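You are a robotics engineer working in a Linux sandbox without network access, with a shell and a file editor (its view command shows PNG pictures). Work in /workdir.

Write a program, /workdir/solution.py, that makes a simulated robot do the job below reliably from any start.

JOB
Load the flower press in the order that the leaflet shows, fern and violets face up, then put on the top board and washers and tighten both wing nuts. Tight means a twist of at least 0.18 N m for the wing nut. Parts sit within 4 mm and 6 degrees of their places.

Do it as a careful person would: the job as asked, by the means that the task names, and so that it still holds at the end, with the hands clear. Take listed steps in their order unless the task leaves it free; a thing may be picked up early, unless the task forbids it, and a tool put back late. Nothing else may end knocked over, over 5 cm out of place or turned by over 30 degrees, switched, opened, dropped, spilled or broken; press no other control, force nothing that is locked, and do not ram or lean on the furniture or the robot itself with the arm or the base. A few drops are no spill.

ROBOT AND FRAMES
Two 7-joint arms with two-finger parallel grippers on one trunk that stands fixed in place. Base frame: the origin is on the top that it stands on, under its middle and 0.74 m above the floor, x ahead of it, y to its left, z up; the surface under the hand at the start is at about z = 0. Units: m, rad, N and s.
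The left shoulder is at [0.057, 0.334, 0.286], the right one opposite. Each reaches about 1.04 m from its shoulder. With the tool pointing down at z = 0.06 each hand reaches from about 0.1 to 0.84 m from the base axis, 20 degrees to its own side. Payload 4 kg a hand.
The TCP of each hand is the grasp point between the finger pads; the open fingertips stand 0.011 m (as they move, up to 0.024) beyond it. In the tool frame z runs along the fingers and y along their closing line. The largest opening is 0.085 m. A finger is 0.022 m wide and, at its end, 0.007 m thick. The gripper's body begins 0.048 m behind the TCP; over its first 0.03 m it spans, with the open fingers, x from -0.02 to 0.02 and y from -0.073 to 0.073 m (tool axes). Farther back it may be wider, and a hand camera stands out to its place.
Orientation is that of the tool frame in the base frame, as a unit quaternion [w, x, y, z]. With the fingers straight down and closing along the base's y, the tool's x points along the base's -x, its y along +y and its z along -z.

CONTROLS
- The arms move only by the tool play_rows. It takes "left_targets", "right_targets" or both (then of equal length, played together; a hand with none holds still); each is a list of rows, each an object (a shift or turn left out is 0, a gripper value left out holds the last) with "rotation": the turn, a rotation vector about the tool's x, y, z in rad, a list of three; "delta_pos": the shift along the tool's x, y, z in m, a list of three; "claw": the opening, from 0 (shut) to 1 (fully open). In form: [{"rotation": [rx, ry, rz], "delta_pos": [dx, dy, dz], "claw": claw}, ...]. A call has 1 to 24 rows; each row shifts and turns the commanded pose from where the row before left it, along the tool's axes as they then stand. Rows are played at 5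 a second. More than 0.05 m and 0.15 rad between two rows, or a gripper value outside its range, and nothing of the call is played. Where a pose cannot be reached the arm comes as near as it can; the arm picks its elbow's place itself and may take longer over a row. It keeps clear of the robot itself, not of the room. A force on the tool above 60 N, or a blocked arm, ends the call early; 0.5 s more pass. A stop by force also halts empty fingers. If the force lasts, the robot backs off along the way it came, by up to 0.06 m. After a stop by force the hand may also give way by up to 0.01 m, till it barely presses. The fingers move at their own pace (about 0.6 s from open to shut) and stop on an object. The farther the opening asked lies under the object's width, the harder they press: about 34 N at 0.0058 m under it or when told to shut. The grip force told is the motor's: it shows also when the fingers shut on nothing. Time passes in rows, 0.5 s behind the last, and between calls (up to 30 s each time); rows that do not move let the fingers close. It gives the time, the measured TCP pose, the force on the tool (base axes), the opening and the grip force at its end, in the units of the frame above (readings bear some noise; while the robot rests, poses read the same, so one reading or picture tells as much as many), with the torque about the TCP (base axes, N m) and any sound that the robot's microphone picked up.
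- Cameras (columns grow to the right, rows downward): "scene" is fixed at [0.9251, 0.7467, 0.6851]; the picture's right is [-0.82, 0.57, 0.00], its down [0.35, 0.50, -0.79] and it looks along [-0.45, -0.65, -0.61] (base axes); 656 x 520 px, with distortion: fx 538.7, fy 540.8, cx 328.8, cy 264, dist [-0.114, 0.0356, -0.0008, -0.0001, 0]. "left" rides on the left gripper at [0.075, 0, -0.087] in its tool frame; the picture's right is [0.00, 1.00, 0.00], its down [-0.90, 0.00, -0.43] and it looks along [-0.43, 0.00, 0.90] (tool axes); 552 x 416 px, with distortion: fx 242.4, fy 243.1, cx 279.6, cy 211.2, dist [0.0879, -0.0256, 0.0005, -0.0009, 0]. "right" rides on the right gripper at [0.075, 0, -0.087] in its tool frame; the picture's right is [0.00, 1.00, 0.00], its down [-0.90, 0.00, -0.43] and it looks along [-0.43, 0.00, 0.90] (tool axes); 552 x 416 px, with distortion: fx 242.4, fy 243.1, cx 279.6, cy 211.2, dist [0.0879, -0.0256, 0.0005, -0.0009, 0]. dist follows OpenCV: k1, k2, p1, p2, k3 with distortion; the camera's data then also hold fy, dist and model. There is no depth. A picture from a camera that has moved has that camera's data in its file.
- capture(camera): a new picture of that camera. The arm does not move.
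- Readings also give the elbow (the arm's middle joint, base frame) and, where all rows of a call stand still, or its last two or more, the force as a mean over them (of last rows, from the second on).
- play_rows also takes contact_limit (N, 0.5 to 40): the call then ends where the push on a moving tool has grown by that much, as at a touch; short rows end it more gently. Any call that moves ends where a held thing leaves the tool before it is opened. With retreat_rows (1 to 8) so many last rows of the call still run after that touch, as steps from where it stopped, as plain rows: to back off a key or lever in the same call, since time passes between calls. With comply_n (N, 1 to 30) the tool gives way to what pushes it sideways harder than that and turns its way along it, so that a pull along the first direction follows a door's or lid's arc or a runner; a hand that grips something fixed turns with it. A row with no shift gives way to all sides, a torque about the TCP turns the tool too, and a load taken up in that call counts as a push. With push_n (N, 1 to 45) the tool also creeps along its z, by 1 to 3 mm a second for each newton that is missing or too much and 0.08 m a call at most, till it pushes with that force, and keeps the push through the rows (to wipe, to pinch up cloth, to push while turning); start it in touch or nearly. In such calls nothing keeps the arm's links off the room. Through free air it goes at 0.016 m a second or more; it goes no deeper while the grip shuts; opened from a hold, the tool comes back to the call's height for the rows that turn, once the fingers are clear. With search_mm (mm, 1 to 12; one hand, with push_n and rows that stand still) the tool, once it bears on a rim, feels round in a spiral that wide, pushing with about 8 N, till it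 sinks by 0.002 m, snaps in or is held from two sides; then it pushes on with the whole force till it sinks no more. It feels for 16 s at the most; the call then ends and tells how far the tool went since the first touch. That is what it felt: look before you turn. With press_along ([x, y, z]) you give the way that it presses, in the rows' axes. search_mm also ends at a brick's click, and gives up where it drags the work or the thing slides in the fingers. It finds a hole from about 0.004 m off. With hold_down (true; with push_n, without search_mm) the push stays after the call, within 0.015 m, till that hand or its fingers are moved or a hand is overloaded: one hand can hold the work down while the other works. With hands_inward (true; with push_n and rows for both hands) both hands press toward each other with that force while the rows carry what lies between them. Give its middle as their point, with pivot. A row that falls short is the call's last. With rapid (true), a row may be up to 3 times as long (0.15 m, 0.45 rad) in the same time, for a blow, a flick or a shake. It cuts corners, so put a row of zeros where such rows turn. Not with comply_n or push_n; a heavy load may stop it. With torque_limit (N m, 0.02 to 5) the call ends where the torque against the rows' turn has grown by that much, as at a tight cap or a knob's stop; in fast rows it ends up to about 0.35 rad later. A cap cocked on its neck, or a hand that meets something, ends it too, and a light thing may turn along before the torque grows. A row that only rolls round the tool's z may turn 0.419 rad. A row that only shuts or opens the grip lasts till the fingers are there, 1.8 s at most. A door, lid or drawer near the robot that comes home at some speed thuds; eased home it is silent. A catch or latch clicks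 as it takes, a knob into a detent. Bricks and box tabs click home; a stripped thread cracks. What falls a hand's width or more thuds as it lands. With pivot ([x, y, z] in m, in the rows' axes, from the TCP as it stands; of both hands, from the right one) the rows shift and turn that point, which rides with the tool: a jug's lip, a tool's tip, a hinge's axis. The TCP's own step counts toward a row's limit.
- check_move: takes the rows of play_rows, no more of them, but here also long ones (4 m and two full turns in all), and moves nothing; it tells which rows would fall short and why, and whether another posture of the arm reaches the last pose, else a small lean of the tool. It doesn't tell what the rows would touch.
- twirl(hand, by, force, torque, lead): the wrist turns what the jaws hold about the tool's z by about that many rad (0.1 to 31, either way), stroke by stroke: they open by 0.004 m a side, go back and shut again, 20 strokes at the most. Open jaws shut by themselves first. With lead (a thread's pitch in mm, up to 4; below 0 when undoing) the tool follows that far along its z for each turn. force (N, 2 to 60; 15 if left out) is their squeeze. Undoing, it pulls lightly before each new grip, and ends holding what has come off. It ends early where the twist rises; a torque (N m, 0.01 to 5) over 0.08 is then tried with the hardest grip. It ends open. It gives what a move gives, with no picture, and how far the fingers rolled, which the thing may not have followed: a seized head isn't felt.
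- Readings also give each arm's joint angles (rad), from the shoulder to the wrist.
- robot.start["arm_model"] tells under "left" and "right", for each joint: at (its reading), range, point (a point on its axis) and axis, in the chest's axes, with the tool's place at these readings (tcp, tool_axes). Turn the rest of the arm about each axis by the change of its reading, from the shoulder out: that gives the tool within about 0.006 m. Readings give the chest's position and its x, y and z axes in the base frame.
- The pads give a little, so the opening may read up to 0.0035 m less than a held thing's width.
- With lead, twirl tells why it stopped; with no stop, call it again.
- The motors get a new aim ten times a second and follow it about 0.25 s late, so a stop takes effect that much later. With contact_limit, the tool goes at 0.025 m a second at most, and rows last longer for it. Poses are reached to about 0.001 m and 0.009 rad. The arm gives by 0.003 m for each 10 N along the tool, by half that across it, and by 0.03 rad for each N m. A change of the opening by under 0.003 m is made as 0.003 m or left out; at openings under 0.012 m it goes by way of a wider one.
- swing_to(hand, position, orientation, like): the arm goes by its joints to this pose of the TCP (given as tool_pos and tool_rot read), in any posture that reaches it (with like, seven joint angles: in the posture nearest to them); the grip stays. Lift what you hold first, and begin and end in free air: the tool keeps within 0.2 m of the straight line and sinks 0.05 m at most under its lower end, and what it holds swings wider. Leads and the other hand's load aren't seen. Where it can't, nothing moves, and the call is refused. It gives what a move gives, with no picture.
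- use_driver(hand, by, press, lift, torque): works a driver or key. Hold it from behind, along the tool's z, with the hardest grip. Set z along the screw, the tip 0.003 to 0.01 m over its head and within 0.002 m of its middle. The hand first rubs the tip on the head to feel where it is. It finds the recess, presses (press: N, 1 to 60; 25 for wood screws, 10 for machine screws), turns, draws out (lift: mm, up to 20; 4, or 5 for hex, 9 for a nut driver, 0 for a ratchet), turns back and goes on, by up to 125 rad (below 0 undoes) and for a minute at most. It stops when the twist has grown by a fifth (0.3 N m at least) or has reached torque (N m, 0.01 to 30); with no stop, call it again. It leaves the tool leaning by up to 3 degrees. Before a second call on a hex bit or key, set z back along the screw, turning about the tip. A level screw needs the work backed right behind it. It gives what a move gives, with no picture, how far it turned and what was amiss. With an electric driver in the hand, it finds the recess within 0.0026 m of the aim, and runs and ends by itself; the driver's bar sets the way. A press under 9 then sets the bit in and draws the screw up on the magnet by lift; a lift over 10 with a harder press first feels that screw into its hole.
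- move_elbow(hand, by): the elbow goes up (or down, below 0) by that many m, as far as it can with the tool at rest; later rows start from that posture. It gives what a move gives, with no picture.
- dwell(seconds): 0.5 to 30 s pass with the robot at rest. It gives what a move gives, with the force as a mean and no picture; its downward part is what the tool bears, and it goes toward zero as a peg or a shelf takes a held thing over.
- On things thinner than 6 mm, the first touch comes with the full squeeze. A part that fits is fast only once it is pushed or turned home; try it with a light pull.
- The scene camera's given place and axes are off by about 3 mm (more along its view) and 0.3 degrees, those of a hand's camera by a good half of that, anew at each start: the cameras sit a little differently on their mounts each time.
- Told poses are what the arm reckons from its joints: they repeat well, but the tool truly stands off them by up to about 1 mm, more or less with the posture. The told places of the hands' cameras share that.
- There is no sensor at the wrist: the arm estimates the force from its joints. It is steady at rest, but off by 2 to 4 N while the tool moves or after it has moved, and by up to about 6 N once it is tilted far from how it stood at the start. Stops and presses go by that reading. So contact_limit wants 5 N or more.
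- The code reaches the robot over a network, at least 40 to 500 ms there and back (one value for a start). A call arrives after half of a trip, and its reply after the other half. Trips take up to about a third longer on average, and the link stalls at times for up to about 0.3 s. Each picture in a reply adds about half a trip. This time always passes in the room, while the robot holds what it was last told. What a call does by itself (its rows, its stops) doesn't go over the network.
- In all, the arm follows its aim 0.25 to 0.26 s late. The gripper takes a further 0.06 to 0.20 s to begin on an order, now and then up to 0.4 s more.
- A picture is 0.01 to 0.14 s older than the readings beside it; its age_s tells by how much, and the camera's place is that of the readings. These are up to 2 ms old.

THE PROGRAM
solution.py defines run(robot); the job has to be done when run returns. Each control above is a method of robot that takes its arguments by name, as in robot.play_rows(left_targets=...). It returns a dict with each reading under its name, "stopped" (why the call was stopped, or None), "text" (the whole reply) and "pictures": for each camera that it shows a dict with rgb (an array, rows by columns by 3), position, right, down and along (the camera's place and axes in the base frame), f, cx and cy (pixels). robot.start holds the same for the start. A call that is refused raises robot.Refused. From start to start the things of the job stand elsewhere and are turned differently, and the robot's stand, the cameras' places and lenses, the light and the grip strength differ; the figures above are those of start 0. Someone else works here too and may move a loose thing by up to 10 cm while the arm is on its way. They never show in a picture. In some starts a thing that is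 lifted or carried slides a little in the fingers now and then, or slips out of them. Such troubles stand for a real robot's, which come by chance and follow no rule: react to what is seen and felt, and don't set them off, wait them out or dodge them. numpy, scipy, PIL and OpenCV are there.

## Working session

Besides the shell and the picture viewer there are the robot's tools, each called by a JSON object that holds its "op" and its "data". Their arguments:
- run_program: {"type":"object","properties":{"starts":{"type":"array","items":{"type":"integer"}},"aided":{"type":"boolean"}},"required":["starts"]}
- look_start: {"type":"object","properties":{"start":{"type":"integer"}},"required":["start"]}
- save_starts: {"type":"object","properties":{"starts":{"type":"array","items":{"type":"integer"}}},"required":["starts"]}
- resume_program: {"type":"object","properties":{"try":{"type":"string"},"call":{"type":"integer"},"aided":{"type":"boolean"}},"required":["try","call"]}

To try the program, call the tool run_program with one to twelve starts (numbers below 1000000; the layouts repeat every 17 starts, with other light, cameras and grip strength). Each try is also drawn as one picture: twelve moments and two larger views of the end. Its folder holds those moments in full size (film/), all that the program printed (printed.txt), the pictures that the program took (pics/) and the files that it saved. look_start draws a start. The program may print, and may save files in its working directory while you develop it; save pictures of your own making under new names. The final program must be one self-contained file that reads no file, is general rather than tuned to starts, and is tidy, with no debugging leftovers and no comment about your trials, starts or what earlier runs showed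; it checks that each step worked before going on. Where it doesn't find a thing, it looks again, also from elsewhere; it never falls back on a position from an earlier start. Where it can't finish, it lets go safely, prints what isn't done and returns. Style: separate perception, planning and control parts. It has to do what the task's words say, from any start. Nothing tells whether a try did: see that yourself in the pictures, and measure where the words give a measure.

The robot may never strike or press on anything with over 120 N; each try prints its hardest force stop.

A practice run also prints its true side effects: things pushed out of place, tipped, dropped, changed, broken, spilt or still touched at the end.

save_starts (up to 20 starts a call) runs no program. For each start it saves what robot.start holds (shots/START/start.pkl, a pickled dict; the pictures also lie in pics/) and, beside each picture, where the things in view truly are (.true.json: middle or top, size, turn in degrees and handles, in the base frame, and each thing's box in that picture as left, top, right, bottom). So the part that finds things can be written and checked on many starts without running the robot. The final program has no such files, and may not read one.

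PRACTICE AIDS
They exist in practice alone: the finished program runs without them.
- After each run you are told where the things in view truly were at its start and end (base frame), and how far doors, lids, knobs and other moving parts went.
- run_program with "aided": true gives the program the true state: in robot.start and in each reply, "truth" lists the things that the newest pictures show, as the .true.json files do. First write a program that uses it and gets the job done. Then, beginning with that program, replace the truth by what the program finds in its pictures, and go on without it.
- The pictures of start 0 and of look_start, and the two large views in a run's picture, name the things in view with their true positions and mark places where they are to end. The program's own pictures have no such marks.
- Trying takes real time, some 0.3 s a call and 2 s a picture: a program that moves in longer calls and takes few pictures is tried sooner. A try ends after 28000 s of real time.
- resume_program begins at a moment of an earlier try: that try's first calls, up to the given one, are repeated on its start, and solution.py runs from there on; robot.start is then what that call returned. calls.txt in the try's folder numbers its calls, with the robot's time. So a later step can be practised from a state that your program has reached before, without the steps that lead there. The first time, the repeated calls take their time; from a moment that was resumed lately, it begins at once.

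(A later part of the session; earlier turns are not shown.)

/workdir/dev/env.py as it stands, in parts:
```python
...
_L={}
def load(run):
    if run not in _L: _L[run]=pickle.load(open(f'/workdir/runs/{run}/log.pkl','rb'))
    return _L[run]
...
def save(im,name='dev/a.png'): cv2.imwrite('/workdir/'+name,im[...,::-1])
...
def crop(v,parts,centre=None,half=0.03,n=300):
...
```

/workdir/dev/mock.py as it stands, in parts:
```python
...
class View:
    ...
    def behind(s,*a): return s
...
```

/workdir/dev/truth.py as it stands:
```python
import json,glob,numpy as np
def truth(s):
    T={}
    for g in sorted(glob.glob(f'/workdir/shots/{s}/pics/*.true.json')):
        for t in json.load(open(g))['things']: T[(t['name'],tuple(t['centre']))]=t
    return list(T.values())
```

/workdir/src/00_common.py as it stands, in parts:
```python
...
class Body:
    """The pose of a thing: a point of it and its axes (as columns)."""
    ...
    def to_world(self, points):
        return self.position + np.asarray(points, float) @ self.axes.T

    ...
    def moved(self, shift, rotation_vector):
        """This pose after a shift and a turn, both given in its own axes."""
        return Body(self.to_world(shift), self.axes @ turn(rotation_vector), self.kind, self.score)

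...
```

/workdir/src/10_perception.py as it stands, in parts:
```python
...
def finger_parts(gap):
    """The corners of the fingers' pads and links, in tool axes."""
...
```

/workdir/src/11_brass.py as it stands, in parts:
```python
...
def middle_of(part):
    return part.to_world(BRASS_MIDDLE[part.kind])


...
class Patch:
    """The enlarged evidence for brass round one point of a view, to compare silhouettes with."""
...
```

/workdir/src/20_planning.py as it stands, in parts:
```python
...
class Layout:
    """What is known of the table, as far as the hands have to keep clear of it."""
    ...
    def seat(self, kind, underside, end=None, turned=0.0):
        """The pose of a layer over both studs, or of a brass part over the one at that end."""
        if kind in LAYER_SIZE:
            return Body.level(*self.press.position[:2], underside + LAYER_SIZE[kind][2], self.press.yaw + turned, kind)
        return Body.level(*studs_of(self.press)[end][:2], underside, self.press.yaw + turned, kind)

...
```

```bash
cd /workdir; cat dev/env.py; grep -n "def turn_tight" -A62 src/30_control.py; grep -n "def feels_tight" -A22 src/30_control.py; (timeout 100 python3 dev/faces.py 048 >/dev/null 2>&1; cp dev/a.png dev/faces48.png) 
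```

```text
import glob,sys,pickle,time
sys.path.insert(0,'/workdir/dev')
exec(''.join(open(f).read() for f in sorted(glob.glob('/workdir/src/*.py'))))
from sheet import tile
from truth import truth
np.set_printoptions(precision=2,suppress=True,linewidth=200)
def hand_view(pic,gap=0.085):
    v=View(pic); v.gap=gap
    m=Body(CAMERA_OFFSET,np.column_stack([[0,1,0],unit(np.array([-0.9017,0,-0.4324])),unit(np.array([-0.4324,0,0.9017]))]))
    ax=v.camera.axes@m.axes.T; v.tool=Body(v.camera.position-ax@CAMERA_OFFSET,ax); return v
def draw_box(im,view,b,col=(0,255,0),k=1):
    pts,_=box_outline(b.kind,b.to_local(view.eye))
    for p in view.project(b.to_world(pts)): cv2.circle(im,tuple(((p+0.5)*k-0.5).round().astype(int).tolist()),1,col,-1)
_L={}
def load(run):
    if run not in _L: _L[run]=pickle.load(open(f'/workdir/runs/{run}/log.pkl','rb'))
    return _L[run]
def lv(run,i):
    e=load(run)[i]; cam=e[0]; v=View(e[1]['pictures'][cam])
    if cam=='scene': v.info={}; v.truth=e[1].get('truth'); return v
    d=e[3]; v.tool=Body(*d['tool']); v.camera=v.camera.moved(d['mount'][:3],d['mount'][3:])
    v=v.behind(*(v.tool.to_world(p) for p in finger_parts(d['gap']))); v.info=d; v.rd=e[2]; v.truth=e[1].get('truth'); v.cam=cam
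    v.held=Body(*d['held']) if d['held'] else None
    v.press=Body(*d['press'],'press base') if d['press'] else None
    return v
def up(v,k=2): return cv2.resize(np.clip(v.rgb,0,255).astype(np.uint8),None,fx=k,fy=k,interpolation=cv2.INTER_CUBIC)
def save(im,name='dev/a.png'): cv2.imwrite('/workdir/'+name,im[...,::-1])
def F(x): return f"<{x.kind} {np.round(x.position*1000,1)} y{np.degrees(x.yaw):.1f} t{np.degrees(x.tilt):.1f} s{x.score:.2f}>" if x is not None else 'None'
def tr(v,name): return [t for t in (v.truth or []) if t['name']==name]
def show_edges(v,body,reach=0.006,k=2):
    im=up(v,k); im[cv2.resize(v.hidden,im.shape[1::-1],interpolation=cv2.INTER_NEAREST)>0,2]=200
    e=find_edges(v,body,reach); draw_box(im,v,body,k=k)
    if e:
        for p,w in zip(e.pixels,e.weights): cv2.circle(im,tuple(((p+0.5)*k-0.5).round().astype(int).tolist()),2,(255,int(255*(1-w)),0),-1)
    return im
def crop(v,parts,centre=None,half=0.03,n=300):
    c=v.project(centre if centre is not None else middle_of(parts[0])); s=v.pixel_size(centre if centre is not None else middle_of(parts[0])); z=n/(2*half/s)
    pix=c+ (np.stack(np.meshgrid(*[np.arange(n)]*2),-1)-n/2)/z
    im=cv2.remap(np.clip(v.rgb,0,255).astype(np.uint8),pix[...,0].astype(np.float32),pix[...,1].astype(np.float32),cv2.INTER_CUBIC)
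    im=np.clip(255*(im/255.)**0.7,0,255).astype(np.uint8)
    for part,col in zip(parts,[(0,255,0),(0,255,255),(255,0,255)]):
        for piece in BRASS_SHAPES[part.kind]:
            q=((v.project(part.to_world(piece))-c)*z+n/2).astype(np.float32)
            cv2.polylines(im,[np.int32(cv2.convexHull(q)*16)],True,col,1,cv2.LINE_AA,4)
    return im
def layout_of(s,stack=True):
    T=truth(s); L=Layout()
    t=[t for t in T if 'base' in t['name']][0]; L.press=Body.level(*t['centre'][:2],0.02,np.radians(t['yaw']),'press base')
    st=pickle.load(open(f'/workdir/shots/{s}/start.pkl','rb')); v=View(st['pictures']['scene']); L.leaflet=find_leaflet(v)
    for t in T:
        if 'rack' in t['name']:
            r=Body.level(*t['centre'][:2],RACK_SIZE[2],np.radians(t['yaw']),'rack')
            if sum(r.to_local(q['centre'])[0] for q in T if q['name'] in LAYER_SIZE and np.linalg.norm(r.position-q['centre'])<0.17)<0: r.axes=r.axes@turn_z(np.pi)
            L.racks.append(r)
    if stack: L.stack=['vent card','fern blotter','cover blotter','vent card','violet blotter','cover blotter','vent card','top board']
    return L
327:    def turn_tight(self, first_stroke, seated):
328-        """Turns the nut between the fingers by half turns, pushing its wings, till it is tight.
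329-
330-        A nut that is seated on its washer is turned in small steps all the way.
331-        """
332-        last_yaw, idle = self.command[3] - first_stroke, [self.twist]
333-        for _ in range(MOST_STROKES):
334-            if self.command[3] < last_yaw + 0.1:
335-                if self.spin(self.command[3] - last_yaw - np.pi, NUT_GAP):
336-                    raise Trouble("the hand cannot turn back round the wing nut")
337-                idle.append(self.twist)
338-            for _ in range(round(WING_PLAY / FEELING_STEP) * seated):
339-                self.spin(FEELING_STEP, 0.0)
340-                idle.append(self.twist)
341-            resisted = seated or self.spin(self.command[3] - last_yaw, 0.0, torque_limit=TIGHT_TWIST)
342-            if self.gap < HUB_RADIUS:
343-                raise NotThere("there is no wing nut between the fingers")
344-            if resisted or self.gap > 2 * HUB_RADIUS + 0.0015 or self.twist - np.median(idle) > 2 * LOOSE_TWIST:
345-                if self.feels_tight(self.command[3] - last_yaw + FEELING_TURN, np.median(idle), seated):
346-                    return
347-            else:
348-                idle.append(self.twist)
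349-        raise Trouble("the wing nut does not get tight")
350-
351-    def hold(self, thing, pinch):
352-        """Notes what the fingers have shut on; they have centred it."""
353-        held = thing.seen_from(self.frame)
354-        held.position = held.position - [0, held.to_world(pinch * UP)[1], 0]
355-        if thing.kind == "washer":
356-            held = held.moved(np.zeros(3), np.arctan2(*(held.axes.T @ [-1, 0, 0])[1::-1]) * UP)
357-        elif thing.kind == "wing nut" and by_its_foot(held):
358-            flat = np.cross(UP, held.axes.T @ [0, np.sign(held.axes[1, 2]), 0])
359-            held = held.moved(pinch * UP, flat).moved(-pinch * UP, np.zeros(3))
360-        self.held = held
361-
362-    def note_miss(self):
363-        """The held part has come down on a stud's tip, which tells how far from the camera it really is."""
364-        part = self.held.carried_by(self.frame)
365-        ray = middle_of(part) - self.frame.to_world(CAMERA_OFFSET)
366-        part.position = part.position + ray / ray[2] * np.clip(STUD_TOP - 0.0005 - part.position[2], -0.005, 0.005)
367-        self.held = part.seen_from(self.frame)
368-
369-    def let_go(self, spare=0.014):
370-        self.held = None
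371-        self.set_gap(min(MAX_GAP, self.gap + spare))
372-        self.play([{}])
373-
374-
375-@dataclass(eq=False)
376-class Option:
377-    """One way to do a step. It begins at the first of the free poses and goes on to those at the work."""
378-    arm: Arm
379-    free: list
380-    work: list = field(default_factory=list)
381-    cost: float = 0.0
382-    gap: float = None
383-    detail: object = None
384-
385-
386-def ranked(options, together=False):
387-    """Yields the options whose poses the arms can take, the best first.
388-
389-    Each new attempt at a step favours other arms and yaws than the one before.
315:    def feels_tight(self, room, idle, patient):
316-        """Turns on against a nut in small steps. Returns whether it bears well over the twist that is asked for."""
317-        twists = [0.0]
318-        for _ in range(int(room / FEELING_STEP)):
319-            self.spin(FEELING_STEP)
320-            twists.append(self.twist - idle)
321-            if twists[-1] > 1.5 * TIGHT_TWIST or min(twists[-2:]) > TIGHT_TWIST:
322-                return True
323-            if len(twists) > 3 and np.mean(twists[-3:]) < LOOSE_TWIST and not patient:
324-                break
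325-        return False
326-
327-    def turn_tight(self, first_stroke, seated):
328-        """Turns the nut between the fingers by half turns, pushing its wings, till it is tight.
329-
330-        A nut that is seated on its washer is turned in small steps all the way.
331-        """
332-        last_yaw, idle = self.command[3] - first_stroke, [self.twist]
333-        for _ in range(MOST_STROKES):
334-            if self.command[3] < last_yaw + 0.1:
335-                if self.spin(self.command[3] - last_yaw - np.pi, NUT_GAP):
336-                    raise Trouble("the hand cannot turn back round the wing nut")
337-                idle.append(self.twist)
```

```bash
cd /workdir; grep -nE '!!|measure_nut_on_stud|tighten|seen_on_stud|SOUND|measure_press|locate_press' runs/048_start1731/trace.txt | awk -F: '$1>430' | cut -c1-190 | grep -v "begin  NoWay" | awk '{k=$0; sub(/^[^a-z!@]*w *[0-9]+ /,"",k); print}' | grep -v "measure_nut_on_stud.*->" | head -120; tail -5 runs/048_start1731/printed.txt
```

```text
437: 816.3 w 2259 tighten False 1 -> False ======
438: 816.3 w 2259 @call 567 tighten 0
441: 826.8 w 2286 measure_press V93 -> True <press base [401.8  17.3  20. ] y124.7 t0.0 r0 s0.92>
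446: 841.9 w 2300 seen_on_stud (V94,V95) wing nut 0 -> <wing nut [440.4 -41.   52. ] y-166.5 t0.0 r0 s0.45> 
475: 870.9 w 2425 seen_on_stud (V96,V97) wing nut 0 -> None 
476: 870.9 w 2425 !! measure_nut_on_stud right 0 NotThere the wing nut is not on its stud
477: 870.9 w 2425 !! tighten False 0 NotThere the wing nut is not on its stud
479: 877.2 w 2435 measure_press V98 -> True <press base [399.8  18.6  20. ] y122.5 t0.0 r0 s1.00>
480: 877.2 w 2435 seen_on_stud (V98) wing nut 0 -> None 
485: 889.6 w 2446 !! measure_brass left <wing nut [388.7 102.1   3.5] y0.0 t0.0 r0 s0.60> [388.7 102.1  92. ][90.  0.  0.] NotThere no brass part lies where one was expected
488: 896.9 w 2454 !! measure_brass left <washer [313.6 380.1  11.2] y0.0 t0.0 r0 s0.99> [313.6 422.   76.7][90.  40.1  0. ] NotThere no brass part lies where one was expected
501: 923.6 w 2517 !! measure_brass left <wing nut [513.6 -24.1  50.2] y-2.4 t87.9 r75 s0.73> [512.8 -15.6 130.6][105.   0.   0.] NotThere no brass part lies where one was expected
509: 933.2 w 2535 !! measure_brass left <wing nut [512.6  -9.7   3.5] y0.0 t0.0 r0 s0.54> [512.6  -9.7  92. ][150.   0.   0.] NotThere no brass part lies where one was expected
516: 942.7 w 2545 !! measure_brass left <wing nut [478.6 -53.    3.5] y0.0 t0.0 r0 s0.55> [478.6 -53.   92. ][105.   0.   0.] NotThere no brass part lies where one was expected
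519: 946.9 w 2549 !! measure_brass left <washer [394.8 292.3  11.2] y0.0 t0.0 r0 s0.93> [417.  292.3  88.1][180.  -20.1   0. ] NotThere no brass part lies where one was expected
537:1001.7 w 2602 !! put_on_stud False wing nut Trouble the next part is nowhere to be seen or out of reach
539:1006.0 w 2607 measure_press V121 -> False <press base [399.8  18.6  20. ] y122.5 t0.0 r0 s1.00>
544:1018.8 w 2619 measure_press V124 -> True <press base [419.4  32.5  20. ] y139.2 t0.0 r0 s1.00>
545:1018.8 w 2619 seen_on_stud (V124) wing nut 0 -> <wing nut [474.1 -14.6  56.2] y173.5 t0.0 r0 s0.45> 
548:1030.1 w 2630 measure_press V125 -> False <press base [419.4  32.5  20. ] y139.2 t0.0 r0 s1.00>
550:1031.9 w 2633 measure_press V126 -> True <press base [422.   33.2  20. ] y139.3 t0.0 r0 s0.74>
555:1047.8 w 2646 seen_on_stud (V127,V128) wing nut 0 -> None 
556:1047.8 w 2646 !! measure_nut_on_stud right 0 NotThere the wing nut is not on its stud
557:1047.8 w 2646 !! tighten True 0 NotThere the wing nut is not on its stud
559:1066.9 w 2663 measure_press V130 -> True <press base [418.3  33.4  20. ] y139.2 t0.0 r0 s0.75>
560:1066.9 w 2663 seen_on_stud (V130) wing nut 0 -> <wing nut [472.8 -13.4  49.8] y175.7 t0.0 r0 s0.68> 
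562:1078.4 w 2674 measure_press V131 -> True <press base [421.9  33.1  20. ] y139.3 t0.0 r0 s0.74>
567:1094.5 w 2688 seen_on_stud (V132,V133) wing nut 0 -> <wing nut [473.3 -13.6  50.1] y174.0 t0.0 r0 s0.53> 
602:1138.7 w 2892 seen_on_stud (V134,V135) wing nut 0 -> <wing nut [473.1 -13.7  54.9] y-63.5 t0.0 r0 s0.49> 
605:1145.2 w 2926 tighten True 0 -> False ======
606:1145.2 w 2926 @call 808 tighten 1
608:1154.8 w 2935 measure_press V136 -> True <press base [420.   33.8  20. ] y137.3 t0.0 r0 s0.85>
613:1168.0 w 2947 seen_on_stud (V137,V138) wing nut 1 -> None 
614:1168.0 w 2947 !! measure_nut_on_stud left 1 NotThere the wing nut is not on its stud
615:1168.0 w 2947 !! tighten False 1 NotThere the wing nut is not on its stud
617:1175.6 w 2954 measure_press V139 -> True <press base [420.1  34.2  20. ] y137.2 t0.0 r0 s1.00>
618:1175.6 w 2954 seen_on_stud (V139) wing nut 1 -> <wing nut [367.4  83.1  50.1] y-157.5 t0.0 r0 s0.61> 
620:1177.3 w 2956 measure_press V140 -> True <press base [420.2  34.   20. ] y137.3 t0.0 r0 s0.99>
625:1189.7 w 2967 seen_on_stud (V141,V142) wing nut 1 -> None 
626:1189.7 w 2967 !! measure_nut_on_stud left 1 NotThere the wing nut is not on its stud
627:1189.7 w 2967 !! tighten True 1 NotThere the wing nut is not on its stud
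629:1209.3 w 2985 measure_press V144 -> True <press base [419.8  34.1  20. ] y137.2 t0.0 r0 s0.67>
630:1209.3 w 2985 seen_on_stud (V144) wing nut 1 -> <wing nut [366.9  83.6  50.8] y-156.3 t0.0 r0 s0.52> 
632:1211.7 w 2988 measure_press V145 -> True <press base [419.9  34.1  20. ] y137.2 t0.0 r0 s0.83>
637:1228.2 w 3003 seen_on_stud (V146,V147) wing nut 1 -> None 
638:1228.2 w 3003 !! measure_nut_on_stud left 1 NotThere the wing nut is not on its stud
639:1228.2 w 3003 !! tighten True 1 NotThere the wing nut is not on its stud
641:1234.9 w 3009 measure_press V148 -> True <press base [420.3  34.3  20. ] y137.2 t0.0 r0 s0.64>
642:1234.9 w 3009 seen_on_stud (V148) wing nut 1 -> <wing nut [367.3  83.5  50.4] y-158.3 t0.0 r0 s0.59> 
644:1236.5 w 3011 measure_press V149 -> True <press base [420.2  34.3  20. ] y137.3 t0.0 r0 s0.75>
649:1247.5 w 3021 seen_on_stud (V150,V151) wing nut 1 -> None 
650:1247.5 w 3021 !! measure_nut_on_stud left 1 NotThere the wing nut is not on its stud
651:1247.5 w 3021 !! tighten True 1 NotThere the wing nut is not on its stud
653:1253.8 w 3026 measure_press V152 -> True <press base [420.5  34.2  20. ] y137.2 t0.0 r0 s0.83>
654:1253.8 w 3026 seen_on_stud (V152) wing nut 1 -> <wing nut [367.4  83.5  50.2] y-156.8 t0.0 r0 s0.60> 
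656:1255.6 w 3028 measure_press V153 -> True <press base [420.4  34.   20. ] y137.3 t0.0 r0 s0.69>
661:1267.6 w 3040 seen_on_stud (V154,V155) wing nut 1 -> <wing nut [369.5  84.1  52.9] y-157.0 t0.0 r0 s0.49> 
679:1289.7 w 3128 tighten True 1 -> False ======
680:1289.7 w 3128 @call 924 tighten 0
682:1298.5 w 3142 measure_press V156 -> True <press base [422.1  33.2  20. ] y134.5 t0.0 r0 s0.83>
687:1314.3 w 3154 seen_on_stud (V157,V158) wing nut 0 -> <wing nut [470.6 -17.4  51.5] y-65.6 t0.0 r0 s0.49> 
697:1324.6 w 3183 !! turn_tight right 2.7813 True NotThere there is no wing nut between the fingers
698:1324.6 w 3183 !! tighten False 0 NotThere there is no wing nut between the fingers
701:1335.3 w 3214 measure_press V159 -> True <press base [420.7  35.   20. ] y133.3 t0.0 r0 s1.00>
702:1335.3 w 3214 seen_on_stud (V159) wing nut 0 -> <wing nut [471.  -17.5  48.4] y-72.8 t0.0 r0 s0.65> 
704:1346.0 w 3224 measure_press V160 -> True <press base [423.2  35.1  20. ] y133.3 t0.0 r0 s0.83>
709:1363.0 w 3239 seen_on_stud (V161,V162) wing nut 0 -> <wing nut [470.9 -17.3  49.5] y-69.8 t0.0 r0 s0.47> 
731:1388.4 w 3330 seen_on_stud (V163,V164) wing nut 0 -> None 
732:1388.4 w 3330 !! measure_nut_on_stud right 0 NotThere the wing nut is not on its stud
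733:1388.4 w 3330 !! tighten True 0 NotThere the wing nut is not on its stud
735:1406.5 w 3351 measure_press V166 -> True <press base [421.4  36.1  20. ] y131.7 t0.0 r0 s0.67>
736:1406.5 w 3351 seen_on_stud (V166) wing nut 0 -> <wing nut [470.  -17.8  48.8] y-87.1 t0.0 r0 s0.69> 
738:1417.3 w 3360 measure_press V167 -> True <press base [424.4  36.   20. ] y131.8 t0.0 r0 s0.92>
743:1432.1 w 3372 seen_on_stud (V168,V169) wing nut 0 -> <wing nut [469.4 -17.2  50.4] y-87.4 t0.0 r0 s0.54> 
768:1458.4 w 3459 seen_on_stud (V170,V171) wing nut 0 -> None 
769:1458.4 w 3459 !! measure_nut_on_stud right 0 NotThere the wing nut is not on its stud
770:1458.4 w 3459 !! tighten True 0 NotThere the wing nut is not on its stud
772:1469.5 w 3468 measure_press V172 -> True <press base [425.1  36.5  20. ] y129.8 t0.0 r0 s0.75>
773:1469.5 w 3468 seen_on_stud (V172) wing nut 0 -> None 
785:1491.6 w 3498 !! measure_brass left <washer [313.6 380.1  11.2] y0.0 t0.0 r0 s0.99> [313.6 422.   76.7][90.  40.1  0. ] NotThere no brass part lies where one was expected
803:1520.3 w 3527 !! measure_brass left <wing nut [398.3 289.4   3.5] y0.0 t0.0 r0 s0.92> [419.8 283.6  88.1][165.  -20.1   0. ] NotThere no brass part lies where one was expected
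814:1558.7 w 3561 !! put_on_stud False wing nut Trouble the next part is nowhere to be seen or out of reach
816:1561.9 w 3565 measure_press V190 -> True <press base [422.3  36.8  20. ] y129.9 t0.0 r0 s1.00>
817:1561.9 w 3565 seen_on_stud (V190) wing nut 0 -> None 
831:1581.7 w 3594 !! work_free <wing nut [315.3 389.9  -6.2] y27.6 t68.4 r68 s0.64> NoWay no arm can get there
837:1607.9 w 3617 !! measure_brass left <wing nut [315.3 389.9  -6.2] y27.6 t68.4 r68 s0.64> [337.2 417.7  61.6][45.  40.1  0. ] NotThere no brass part lies where one was expected
847:1633.5 w 3640 measure_press V201 -> True <press base [425.1  36.6  20. ] y129.8 t0.0 r0 s0.75>
852:1651.8 w 3656 seen_on_stud (V202,V203) wing nut 0 -> None 
853:1651.8 w 3656 !! measure_nut_on_stud right 0 NotThere the wing nut is not on its stud
854:1651.8 w 3656 !! tighten True 0 NotThere the wing nut is not on its stud
856:1658.2 w 3663 measure_press V204 -> True <press base [422.7  36.8  20. ] y129.8 t0.0 r0 s1.00>
857:1658.2 w 3663 seen_on_stud (V204) wing nut 0 -> None 
872:1682.9 w 3693 !! measure_brass left <washer [313.6 380.1  11.2] y0.0 t0.0 r0 s0.99> [313.6 422.   76.7][90.  40.1  0. ] NotThere no brass part lies where one was expected
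895:1744.4 w 3749 !! put_on_stud False wing nut Trouble the next part is nowhere to be seen or out of reach
897:1748.4 w 3753 measure_press V221 -> True <press base [422.4  36.4  20. ] y129.8 t0.0 r0 s0.83>
898:1748.4 w 3753 seen_on_stud (V221) wing nut 0 -> None 
912:1767.1 w 3782 !! work_free <wing nut [314.7 390.2  -6.8] y31.2 t67.7 r67 s0.63> NoWay no arm can get there
917:1791.9 w 3803 !! measure_brass left <wing nut [314.7 390.2  -6.8] y31.2 t67.7 r67 s0.63> [336.7 417.7  61.2][45.  40.1  0. ] NotThere no brass part lies where one was expected
941:1845.1 w 3852 !! put_on_stud True wing nut Trouble the next part is nowhere to be seen or out of reach
943:1861.4 w 3867 measure_press V241 -> True <press base [422.2  36.8  20. ] y129.7 t0.0 r0 s0.75>
944:1861.4 w 3867 seen_on_stud (V241) wing nut 0 -> <wing nut [468.4 -18.8  48.8] y-112.7 t0.0 r0 s0.70> 
947:1871.5 w 3876 measure_press V242 -> True <press base [425.   36.7  20. ] y129.8 t0.0 r0 s0.92>
952:1886.4 w 3889 seen_on_stud (V243,V244) wing nut 0 -> <wing nut [468.2 -17.8  50.2] y-114.9 t0.0 r0 s0.52> 
978:1915.8 w 4014 seen_on_stud (V245,V246) wing nut 0 -> <wing nut [465.4 -19.8  50. ] y-146.9 t0.0 r0 s0.50> 
980:1920.5 w 4038 tighten True 0 -> False ======
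981:1920.5 w 4038 @call 1356 tighten 1
983:1930.9 w 4052 measure_press V247 -> True <press base [422.6  36.9  20. ] y127.1 t0.0 r0 s1.00>
988:1944.4 w 4063 seen_on_stud (V248,V249) wing nut 1 -> None 
989:1944.4 w 4063 !! measure_nut_on_stud left 1 NotThere the wing nut is not on its stud
990:1944.4 w 4063 !! tighten False 1 NotThere the wing nut is not on its stud
992:1951.8 w 4069 measure_press V250 -> True <press base [422.2  36.8  20. ] y127.1 t0.0 r0 s1.00>
993:1951.8 w 4069 seen_on_stud (V250) wing nut 1 -> <wing nut [380.3  92.9  48.3] y156.8 t0.0 r0 s0.53> 
995:1953.5 w 4071 measure_press V251 -> True <press base [422.3  36.8  20. ] y127.1 t0.0 r0 s1.00>
1000:1966.0 w 4082 seen_on_stud (V252,V253) wing nut 1 -> None 
1001:1966.0 w 4082 !! measure_nut_on_stud left 1 NotThere the wing nut is not on its stud
1002:1966.0 w 4082 !! tighten True 1 NotThere the wing nut is not on its stud
1004:1985.8 w 4099 measure_press V255 -> True <press base [421.6  37.4  20. ] y127.1 t0.0 r0 s0.67>
1005:1985.8 w 4099 seen_on_stud (V255) wing nut 1 -> <wing nut [378.6  95.4  57. ] y159.6 t0.0 r0 s0.52> 
1007:1988.2 w 4102 measure_press V256 -> True <press base [421.9  37.5  20. ] y127.0 t0.0 r0 s1.00>
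1012:2004.4 w 4115 seen_on_stud (V257,V258) wing nut 1 -> <wing nut [381.1  95.2  51.2] y158.1 t0.0 r0 s0.46> 
Trouble: the next part is nowhere to be seen or out of reach.
Trouble: the next part is nowhere to be seen or out of reach.
Trouble: the wing nut is not on its stud.
Done: the press is loaded and both wing nuts are tight.
robot time 3202.3 cpu 293 pics 420
```

```bash
cd /workdir; cat src/11_brass.py | sed -n 1,260p
```

```text
# ======================================================================================
# Perception: the brass parts
# ======================================================================================

def ring(radius, height, count=20):
    angles = np.linspace(0, 2 * np.pi, count, endpoint=False)
    return np.column_stack([radius * np.cos(angles), radius * np.sin(angles), np.full(count, height)])


def wing(side):
    return np.array([(side * out, y * WING_THICKNESS / 2, up) for out, up in WING_OUTLINE for y in (-1, 1)])


# Convex pieces, then both mouths of the bore. A part's own point is the middle of its foot.
BRASS_SHAPES = {"wing nut": [np.vstack([ring(HUB_RADIUS, 0), ring(HUB_RADIUS, HUB_HEIGHT)]), wing(1), wing(-1),
                             ring(NUT_BORE, 0), ring(NUT_BORE, HUB_HEIGHT)],
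                "washer": [np.vstack([ring(WASHER_RADIUS, 0, 32), ring(WASHER_RADIUS, WASHER_THICKNESS, 32)]),
                           ring(WASHER_BORE, 0), ring(WASHER_BORE, WASHER_THICKNESS)],
                "stud": [np.vstack([ring(STUD_RADIUS, -0.015), ring(STUD_RADIUS, -0.001), ring(0.0022, 0)]),
                         ring(1e-5, 0), ring(1e-5, 0)]}
BRASS_CORNERS = {kind: np.vstack(shape) for kind, shape in BRASS_SHAPES.items()}
BRASS_MIDDLE = {"wing nut": 0.0085 * UP, "washer": WASHER_THICKNESS / 2 * UP, "stud": -0.007 * UP}


def middle_of(part):
    return part.to_world(BRASS_MIDDLE[part.kind])


def brass_evidence(view, distance):
    """For each pixel, from -1 to 1, whether it shows brass: yellower than what is round it, or glaring."""
    window = int(0.02 * view.focal[0] / distance) * 2 + 1
    around = tone_of(cv2.medianBlur(view.rgb.astype(np.uint8), window).astype(np.float32)) - view.cast
    tones = view.tones
    yellow = (tones[..., 1] - 0.40 - 0.5 * np.clip(around[..., 1], 0, 0.45)) / 0.2
    yellow = np.minimum(yellow, np.minimum(tones[..., 0] + 0.1, 0.9 - tones[..., 0]) / 0.1)
    glare = np.minimum.reduce([(tones[..., 2] - around[..., 2] - 0.18) / 0.1, (view.rgb[..., 1] - 200) / 20,
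                               (0.115 - tones[..., 0]) / 0.04])
    return np.clip(np.maximum(yellow, glare), -1, 1)


def steel_evidence(view, distance):
    """For each pixel, from -1 to 1, whether it shows steel rather than the top board's red wood."""
    window = int(0.012 * view.focal[0] / distance) * 2 + 1
    wood = tone_of(cv2.medianBlur(view.rgb.astype(np.uint8), window).astype(np.float32)) - view.cast
    grey = (0.55 * wood[..., 0] - view.tones[..., 0]) / 0.06
    return np.clip(np.minimum(grey, np.maximum(0.0, (view.tones[..., 2] - wood[..., 2] + 0.3) / 0.5)), -1, 1)


class Lead(Body):
    """A spot of brass in one picture; its kind and its height are only guesses."""


def find_brass(view, leaflet, height, grounds):
    """Leads at that height, of about a washer's or a nut's size, that lie on these materials."""
    distance = (view.eye[2] - height) / max(-view.camera.axes[2, 2], 0.5)
    brass = ((brass_evidence(view, distance) > 0) & (view.hidden == 0)).astype(np.uint8)
    brass = cv2.morphologyEx(brass, cv2.MORPH_CLOSE, np.ones((3, 3)))
    count, labels, stats, centres = cv2.connectedComponentsWithStats(brass)
    plain = view.share(*grounds)
    spots = []
    for label in range(1, count):
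        ray = view.ray(centres[label])
        if ray[2] > -0.2 or stats[label, cv2.CC_STAT_AREA] < 10:
            continue
        point = view.eye + ray * (height - view.eye[2]) / ray[2]
        size = view.pixel_size(point)
        area = stats[label, cv2.CC_STAT_AREA] * size ** 2
        length = 2 * cv2.minEnclosingCircle(np.argwhere(labels == label).astype(np.float32))[1] * size
        around = point + np.vstack([ring(0.028, 0), ring(0.04, 0)])
        if 30e-6 < area < 750e-6 and length < 0.055 and in_plain_sight(view, leaflet, point[None])[0]:
            kind = "washer" if length < 0.024 else "wing nut"
            score = pixel_values(plain, view.project(around)).mean() * min(1.0, area / 120e-6)
            spots.append(Lead(point - BRASS_MIDDLE[kind], np.eye(3), kind, score))
    return spots


class Patch:
    """The enlarged evidence for brass round one point of a view, to compare silhouettes with."""
    ZOOM = 2

    def __init__(self, view, point, metal=brass_evidence):
        self.view = view
        self.scale = view.pixel_size(point) / self.ZOOM
        half = int(0.030 / self.scale)
        self.corner = view.project(point) - half / self.ZOOM
        pixels = self.corner + np.stack(np.meshgrid(*[np.arange(2 * half) / self.ZOOM] * 2), axis=-1)
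        evidence = metal(view, view.camera.to_local(point)[2])
        self.seen = view.inside(pixels) & (pixel_values(view.hidden, pixels) == 0)
        self.evidence = (pixel_values(evidence, pixels) * self.seen).astype(np.float32)
        labels, count = ndimage.label(ndimage.binary_closing(self.evidence > 0, iterations=3))
        distances = np.linalg.norm(pixels - view.project(point), axis=-1) * view.pixel_size(point)
        nearness = np.exp(-0.5 * (distances / 0.008) ** 2)
        self.blob = labels == (1 + np.argmax(ndimage.sum(nearness, labels, range(1, count + 1))) if count else -1)
        self.ray = view.ray(pixels[self.blob].mean(axis=0) if count else view.project(point))

    def silhouette(self, part):
        corners = (self.view.project(part.to_world(BRASS_CORNERS[part.kind])) - self.corner) * self.ZOOM
        *pieces, mouth, far_mouth = np.split(corners.astype(np.float32),
                                             np.cumsum([len(piece) for piece in BRASS_SHAPES[part.kind]])[:-1])
        mask = np.zeros(self.evidence.shape, np.uint8)
        for piece in pieces:
            cv2.fillConvexPoly(mask, np.int32(16 * cv2.convexHull(piece) + 0.5), 1, shift=4)
        area, opening = cv2.intersectConvexConvex(mouth, far_mouth)
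        if area > 4:
            cv2.fillConvexPoly(mask, np.int32(16 * opening + 0.5), 0, shift=4)
        return mask

    def support(self, part):
        """The evidence within the part's silhouette, in square millimetres."""
        return float(np.vdot(self.evidence, self.silhouette(part))) * (1000 * self.scale) ** 2

    def evidence_at(self, points):
        return pixel_values(self.evidence, (self.view.project(points) - self.corner) * self.ZOOM)

    def overlap(self, part):
        mask = (self.silhouette(part) > 0) & self.seen
        return (mask & (self.evidence > 0)).sum() / max((mask | self.blob & self.seen).sum(), 1)


def refine_brass(patches, guess, spread, tries=400):
    """Fits a brass part's silhouettes; spread is how far guess may be off. The score is their overlap."""
    free, middle = spread > 0, BRASS_MIDDLE[guess.kind]

    def posed(values):
        change = np.eye(6)[free].T @ values
        return guess.moved(middle + change[:3], change[3:]).moved(-middle, np.zeros(3))

    def score(values):
        part = posed(values)
        return sum(patch.support(part) for patch in patches) - 0.7 * ((values / spread[free]) ** 2).sum()

    values = np.zeros(free.sum())
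    for size in (1.0, -0.4):
        steps = size * np.minimum(spread, np.repeat([0.0015, 0.15], 3))[free]
        values, _ = climb(score, values, steps, tries // 2)
    part = posed(values)
    part.score = np.mean([patch.overlap(part) for patch in patches])
    return part


def follow_brass(view, guess):
    """A held brass part in one view, which tells nothing of its distance; a turn counts only if it is plain."""
    patch = Patch(view, middle_of(guess))
    slid, turned = (refine_brass([patch], guess, np.repeat([0.003, spread], 3)) for spread in (0.0, 0.25))
    part = turned if patch.support(turned) > patch.support(slid) + 25 else slid
    ray = unit(middle_of(guess) - view.eye)
    part.position = part.position - ray * (ray @ (middle_of(part) - middle_of(guess)))
    return part


def stud_in_bore(view, nut):
    """Whether grey steel shows in the mouth of a nut's bore."""
    mouth = nut.to_world(np.vstack([ring(radius, HUB_HEIGHT) for radius in (0.0008, 0.0015, 0.0022)]))
    return np.percentile(pixel_values(view.tones[..., 1], view.project(mouth)), 25) < 0.5


def fit_brass(views, point):
    """Tells whether a washer or a wing nut lies near this point, and how, from two or more views."""
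    patches = [Patch(view, point) for view in views]
    across = [np.eye(3) - np.outer(patch.ray, patch.ray) for patch in patches]
    level = 0.002 * np.outer(UP, UP)
    middle = np.linalg.solve(sum(across) + level, sum(a @ view.eye for a, view in zip(across, views)) + level @ point)

    def placed(kind, axes):
        return Body(middle - axes @ BRASS_MIDDLE[kind], axes, kind)

    def support(part):
        return sum(patch.support(part) for patch in patches)

    washer = refine_brass(patches, placed("washer", np.eye(3)), np.array([0.005, 0.005, 0.005, 0.05, 0.05, 0]))
    if washer.score > 0.8:
        return washer
    loose = np.repeat([0.005, 0.5], 3)
    washer = refine_brass(patches, washer, loose * [1, 1, 1, 1, 1, 0])
    stances = [Rotation.from_euler("ZXZ", [azimuth, tilt, roll], degrees=True).as_matrix()
               for tilt in (0, 30, 60, 75, 90, 110, 130, 155, 180)
               for azimuth in np.arange(0, 360, 18 / max(np.sin(np.radians(tilt)), 0.05))
               for roll in ((-40, -20, 0, 20, 40) if 50 < tilt < 140 else range(0, 180, 15))]
    guesses = []
    for guess in sorted((placed("wing nut", axes) for axes in stances), key=support, reverse=True)[:60]:
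        if len(guesses) < 5 and all(guess.axes[:, 2] @ other.axes[:, 2] < np.cos(0.45) for other in guesses):
            guesses.append(guess)
    nut = max((refine_brass(patches, guess, loose, 240) for guess in guesses), key=support)
    if nut.tilt < 0.3:
        nut, loose = placed("wing nut", turn_z(nut.yaw)), loose * [1, 1, 1, 0, 0, 1]
    return max(washer, refine_brass(patches, nut, loose), key=lambda part: part.score)
```

View /workdir/dev/faces48.png

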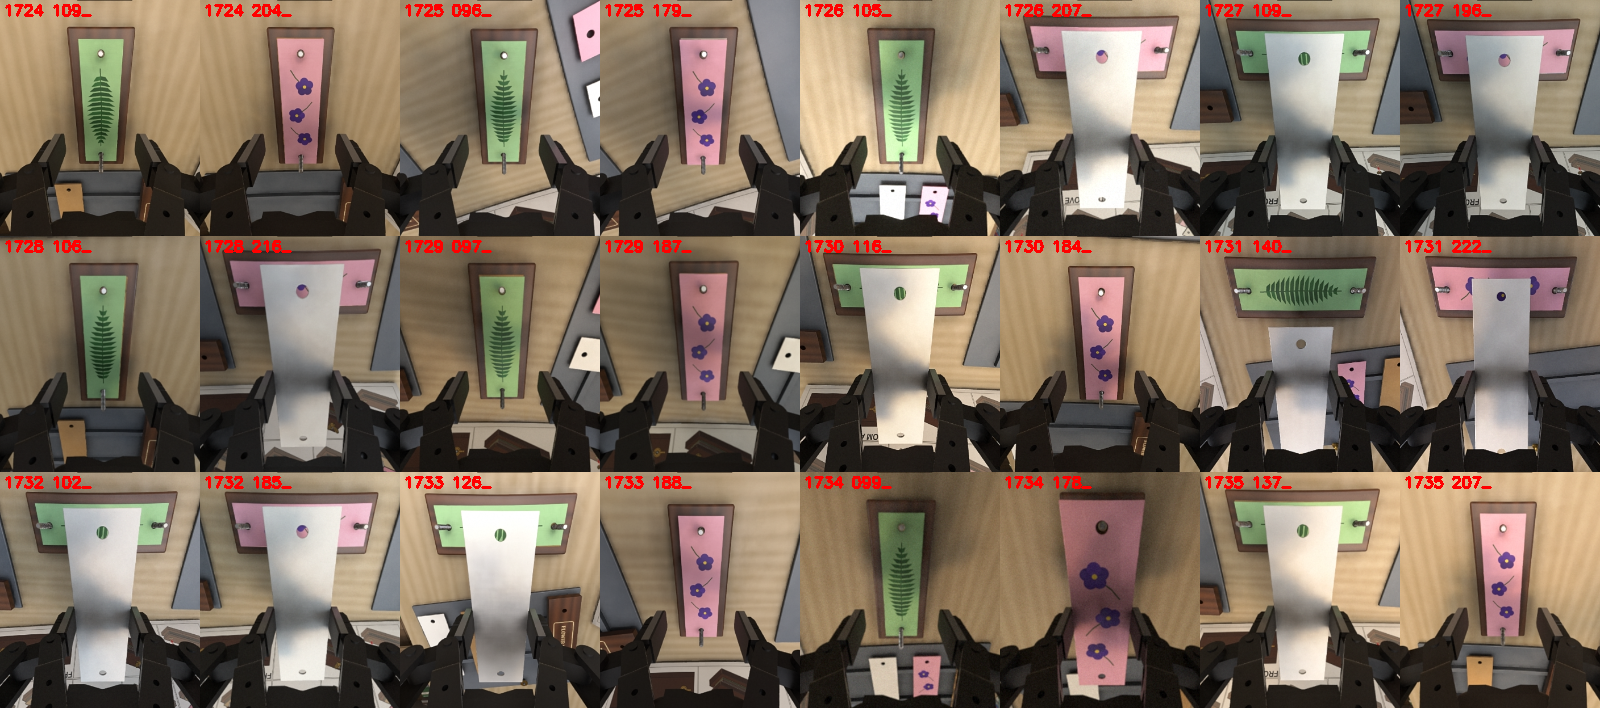

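```bash
cd /workdir; cat > dev/n1.py <<'E'
exec(open('/workdir/dev/env.py').read())
import re
# collect all seen_on_stud calls for nuts in run 048 with their views
cases=[]
for s in range(1724,1736):
    run=f'048_start{s}'; tight=False; n=0
    for line in open(f'runs/{run}/trace.txt'):
        if '@call' in line and 'tighten' in line: tight=True
        m=re.search(r'seen_on_stud \(([V\d,]+)\) wing nut (\d) -> (.*)',line)
        if m:
            ids=[int(x[1:]) for x in m.group(1).split(',') if x]
            n+=1
            if n>44: break
            vs=[]
            for i in ids:
                e=load(run)[i]; vs.append(e)
            cases.append((s,ids,int(m.group(2)),m.group(3).strip(),tight,vs))
    _L.clear()
pickle.dump(cases,open('dev/nutcases.pkl','wb')); print(len(cases))
E
time python3 dev/n1.py; ls -la dev/nutcases.pkl; ls runs/048_start1731; ls runs/048_start1731/film; grep -n "WING_OUTLINE\|HUB_\|FREE_RUN =\|STUD_TOP =\|WASHER_.* =" src/00_common.py
```

```text
199
-rw-r--r-- 1 agent agent 227972570 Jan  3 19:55 dev/nutcases.pkl
calls.txt
film
film.png
log.pkl
pics
printed.txt
solution.py
states.pkl
trace.txt
00_0s.png
01_95s.png
02_232s.png
03_448s.png
04_768s.png
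05_1113s.png
06_1562s.png
07_1852s.png
08_2166s.png
09_2453s.png
10_2832s.png
11_3202s.png
29:STUD_RADIUS, STUD_TOP = 0.003, 0.064
44:WASHER_RADIUS, WASHER_BORE, WASHER_THICKNESS = 0.009, 0.0033, 0.0016
45:HUB_RADIUS, HUB_HEIGHT, NUT_BORE = 0.007, 0.010, 0.003
47:WING_OUTLINE = np.array([(5.7, 1.8), (12.2, 4.3), (18.0, 12.0), (17.8, 17.0), (14.3, 19.0),
50:FREE_RUN = 0.007                    # a nut slides this far onto its stud before the thread takes
real	0m1.655s
user	0m0.679s
sys	0m1.079s
```

```bash
cd /workdir; cat > dev/n0.py <<'E'
exec(open('/workdir/dev/env.py').read())
CASES=pickle.load(open('/workdir/dev/nutcases.pkl','rb'))
def mk(e):
    cam=e[0]; v=View(e[1]['pictures'][cam]); d=e[3]; v.tool=Body(*d['tool']); v.camera=v.camera.moved(d['mount'][:3],d['mount'][3:])
    v=v.behind(*(v.tool.to_world(p) for p in finger_parts(d['gap']))); v.press=Body(*d['press'],'press base'); v.cam=cam; return v
def lay(v):
    L=Layout(); L.press=v.press; L.stack=['vent card','fern blotter','cover blotter','vent card','violet blotter','cover blotter','vent card','top board']; return L
E
cat > dev/n2.py <<'E'
exec(open('/workdir/dev/n0.py').read())
ims=[]
sel=[c for c in CASES if len(c[1])==2 and (c[3].startswith('None') or (c[0],c[1][0]) in [(1727,100),(1733,80)])]
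print([(c[0],c[1]) for c in sel])
sel=[c for c in sel if c[0]!=1731]+[c for c in sel if c[0]==1731][:7]
rows=[]
for s,ids,end,res,t,es in sel:
    row=[]
    for i,e in zip(ids,es):
        v=mk(e); L=lay(v); g=L.seat('wing nut',0.05,end)
        im=crop(v,[],middle_of(g),n=190); cv2.putText(im,f'{s} {i}',(2,12),0,0.45,(255,0,0))
        p=Patch(v,middle_of(g)); ev=cv2.resize((127+127*p.evidence).astype(np.uint8),(190,190))
        row+=[im,np.dstack([ev]*3)]
    rows.append(np.hstack(row))
if len(rows)%2: rows.append(0*rows[0])
save(np.vstack([np.hstack(rows[i:i+2]) for i in range(0,len(rows),2)]))
E
time python3 dev/n2.py
```

```text
[(1727, [100, 101]), (1727, [102, 103]), (1730, [106, 107]), (1731, [96, 97]), (1731, [127, 128]), (1731, [137, 138]), (1731, [141, 142]), (1731, [146, 147]), (1731, [150, 151]), (1731, [163, 164]), (1731, [170, 171]), (1731, [202, 203]), (1731, [248, 249]), (1731, [252, 253]), (1731, [262, 263]), (1733, [80, 81]), (1733, [82, 83])]
real	0m1.259s
user	0m1.251s
sys	0m0.212s
```

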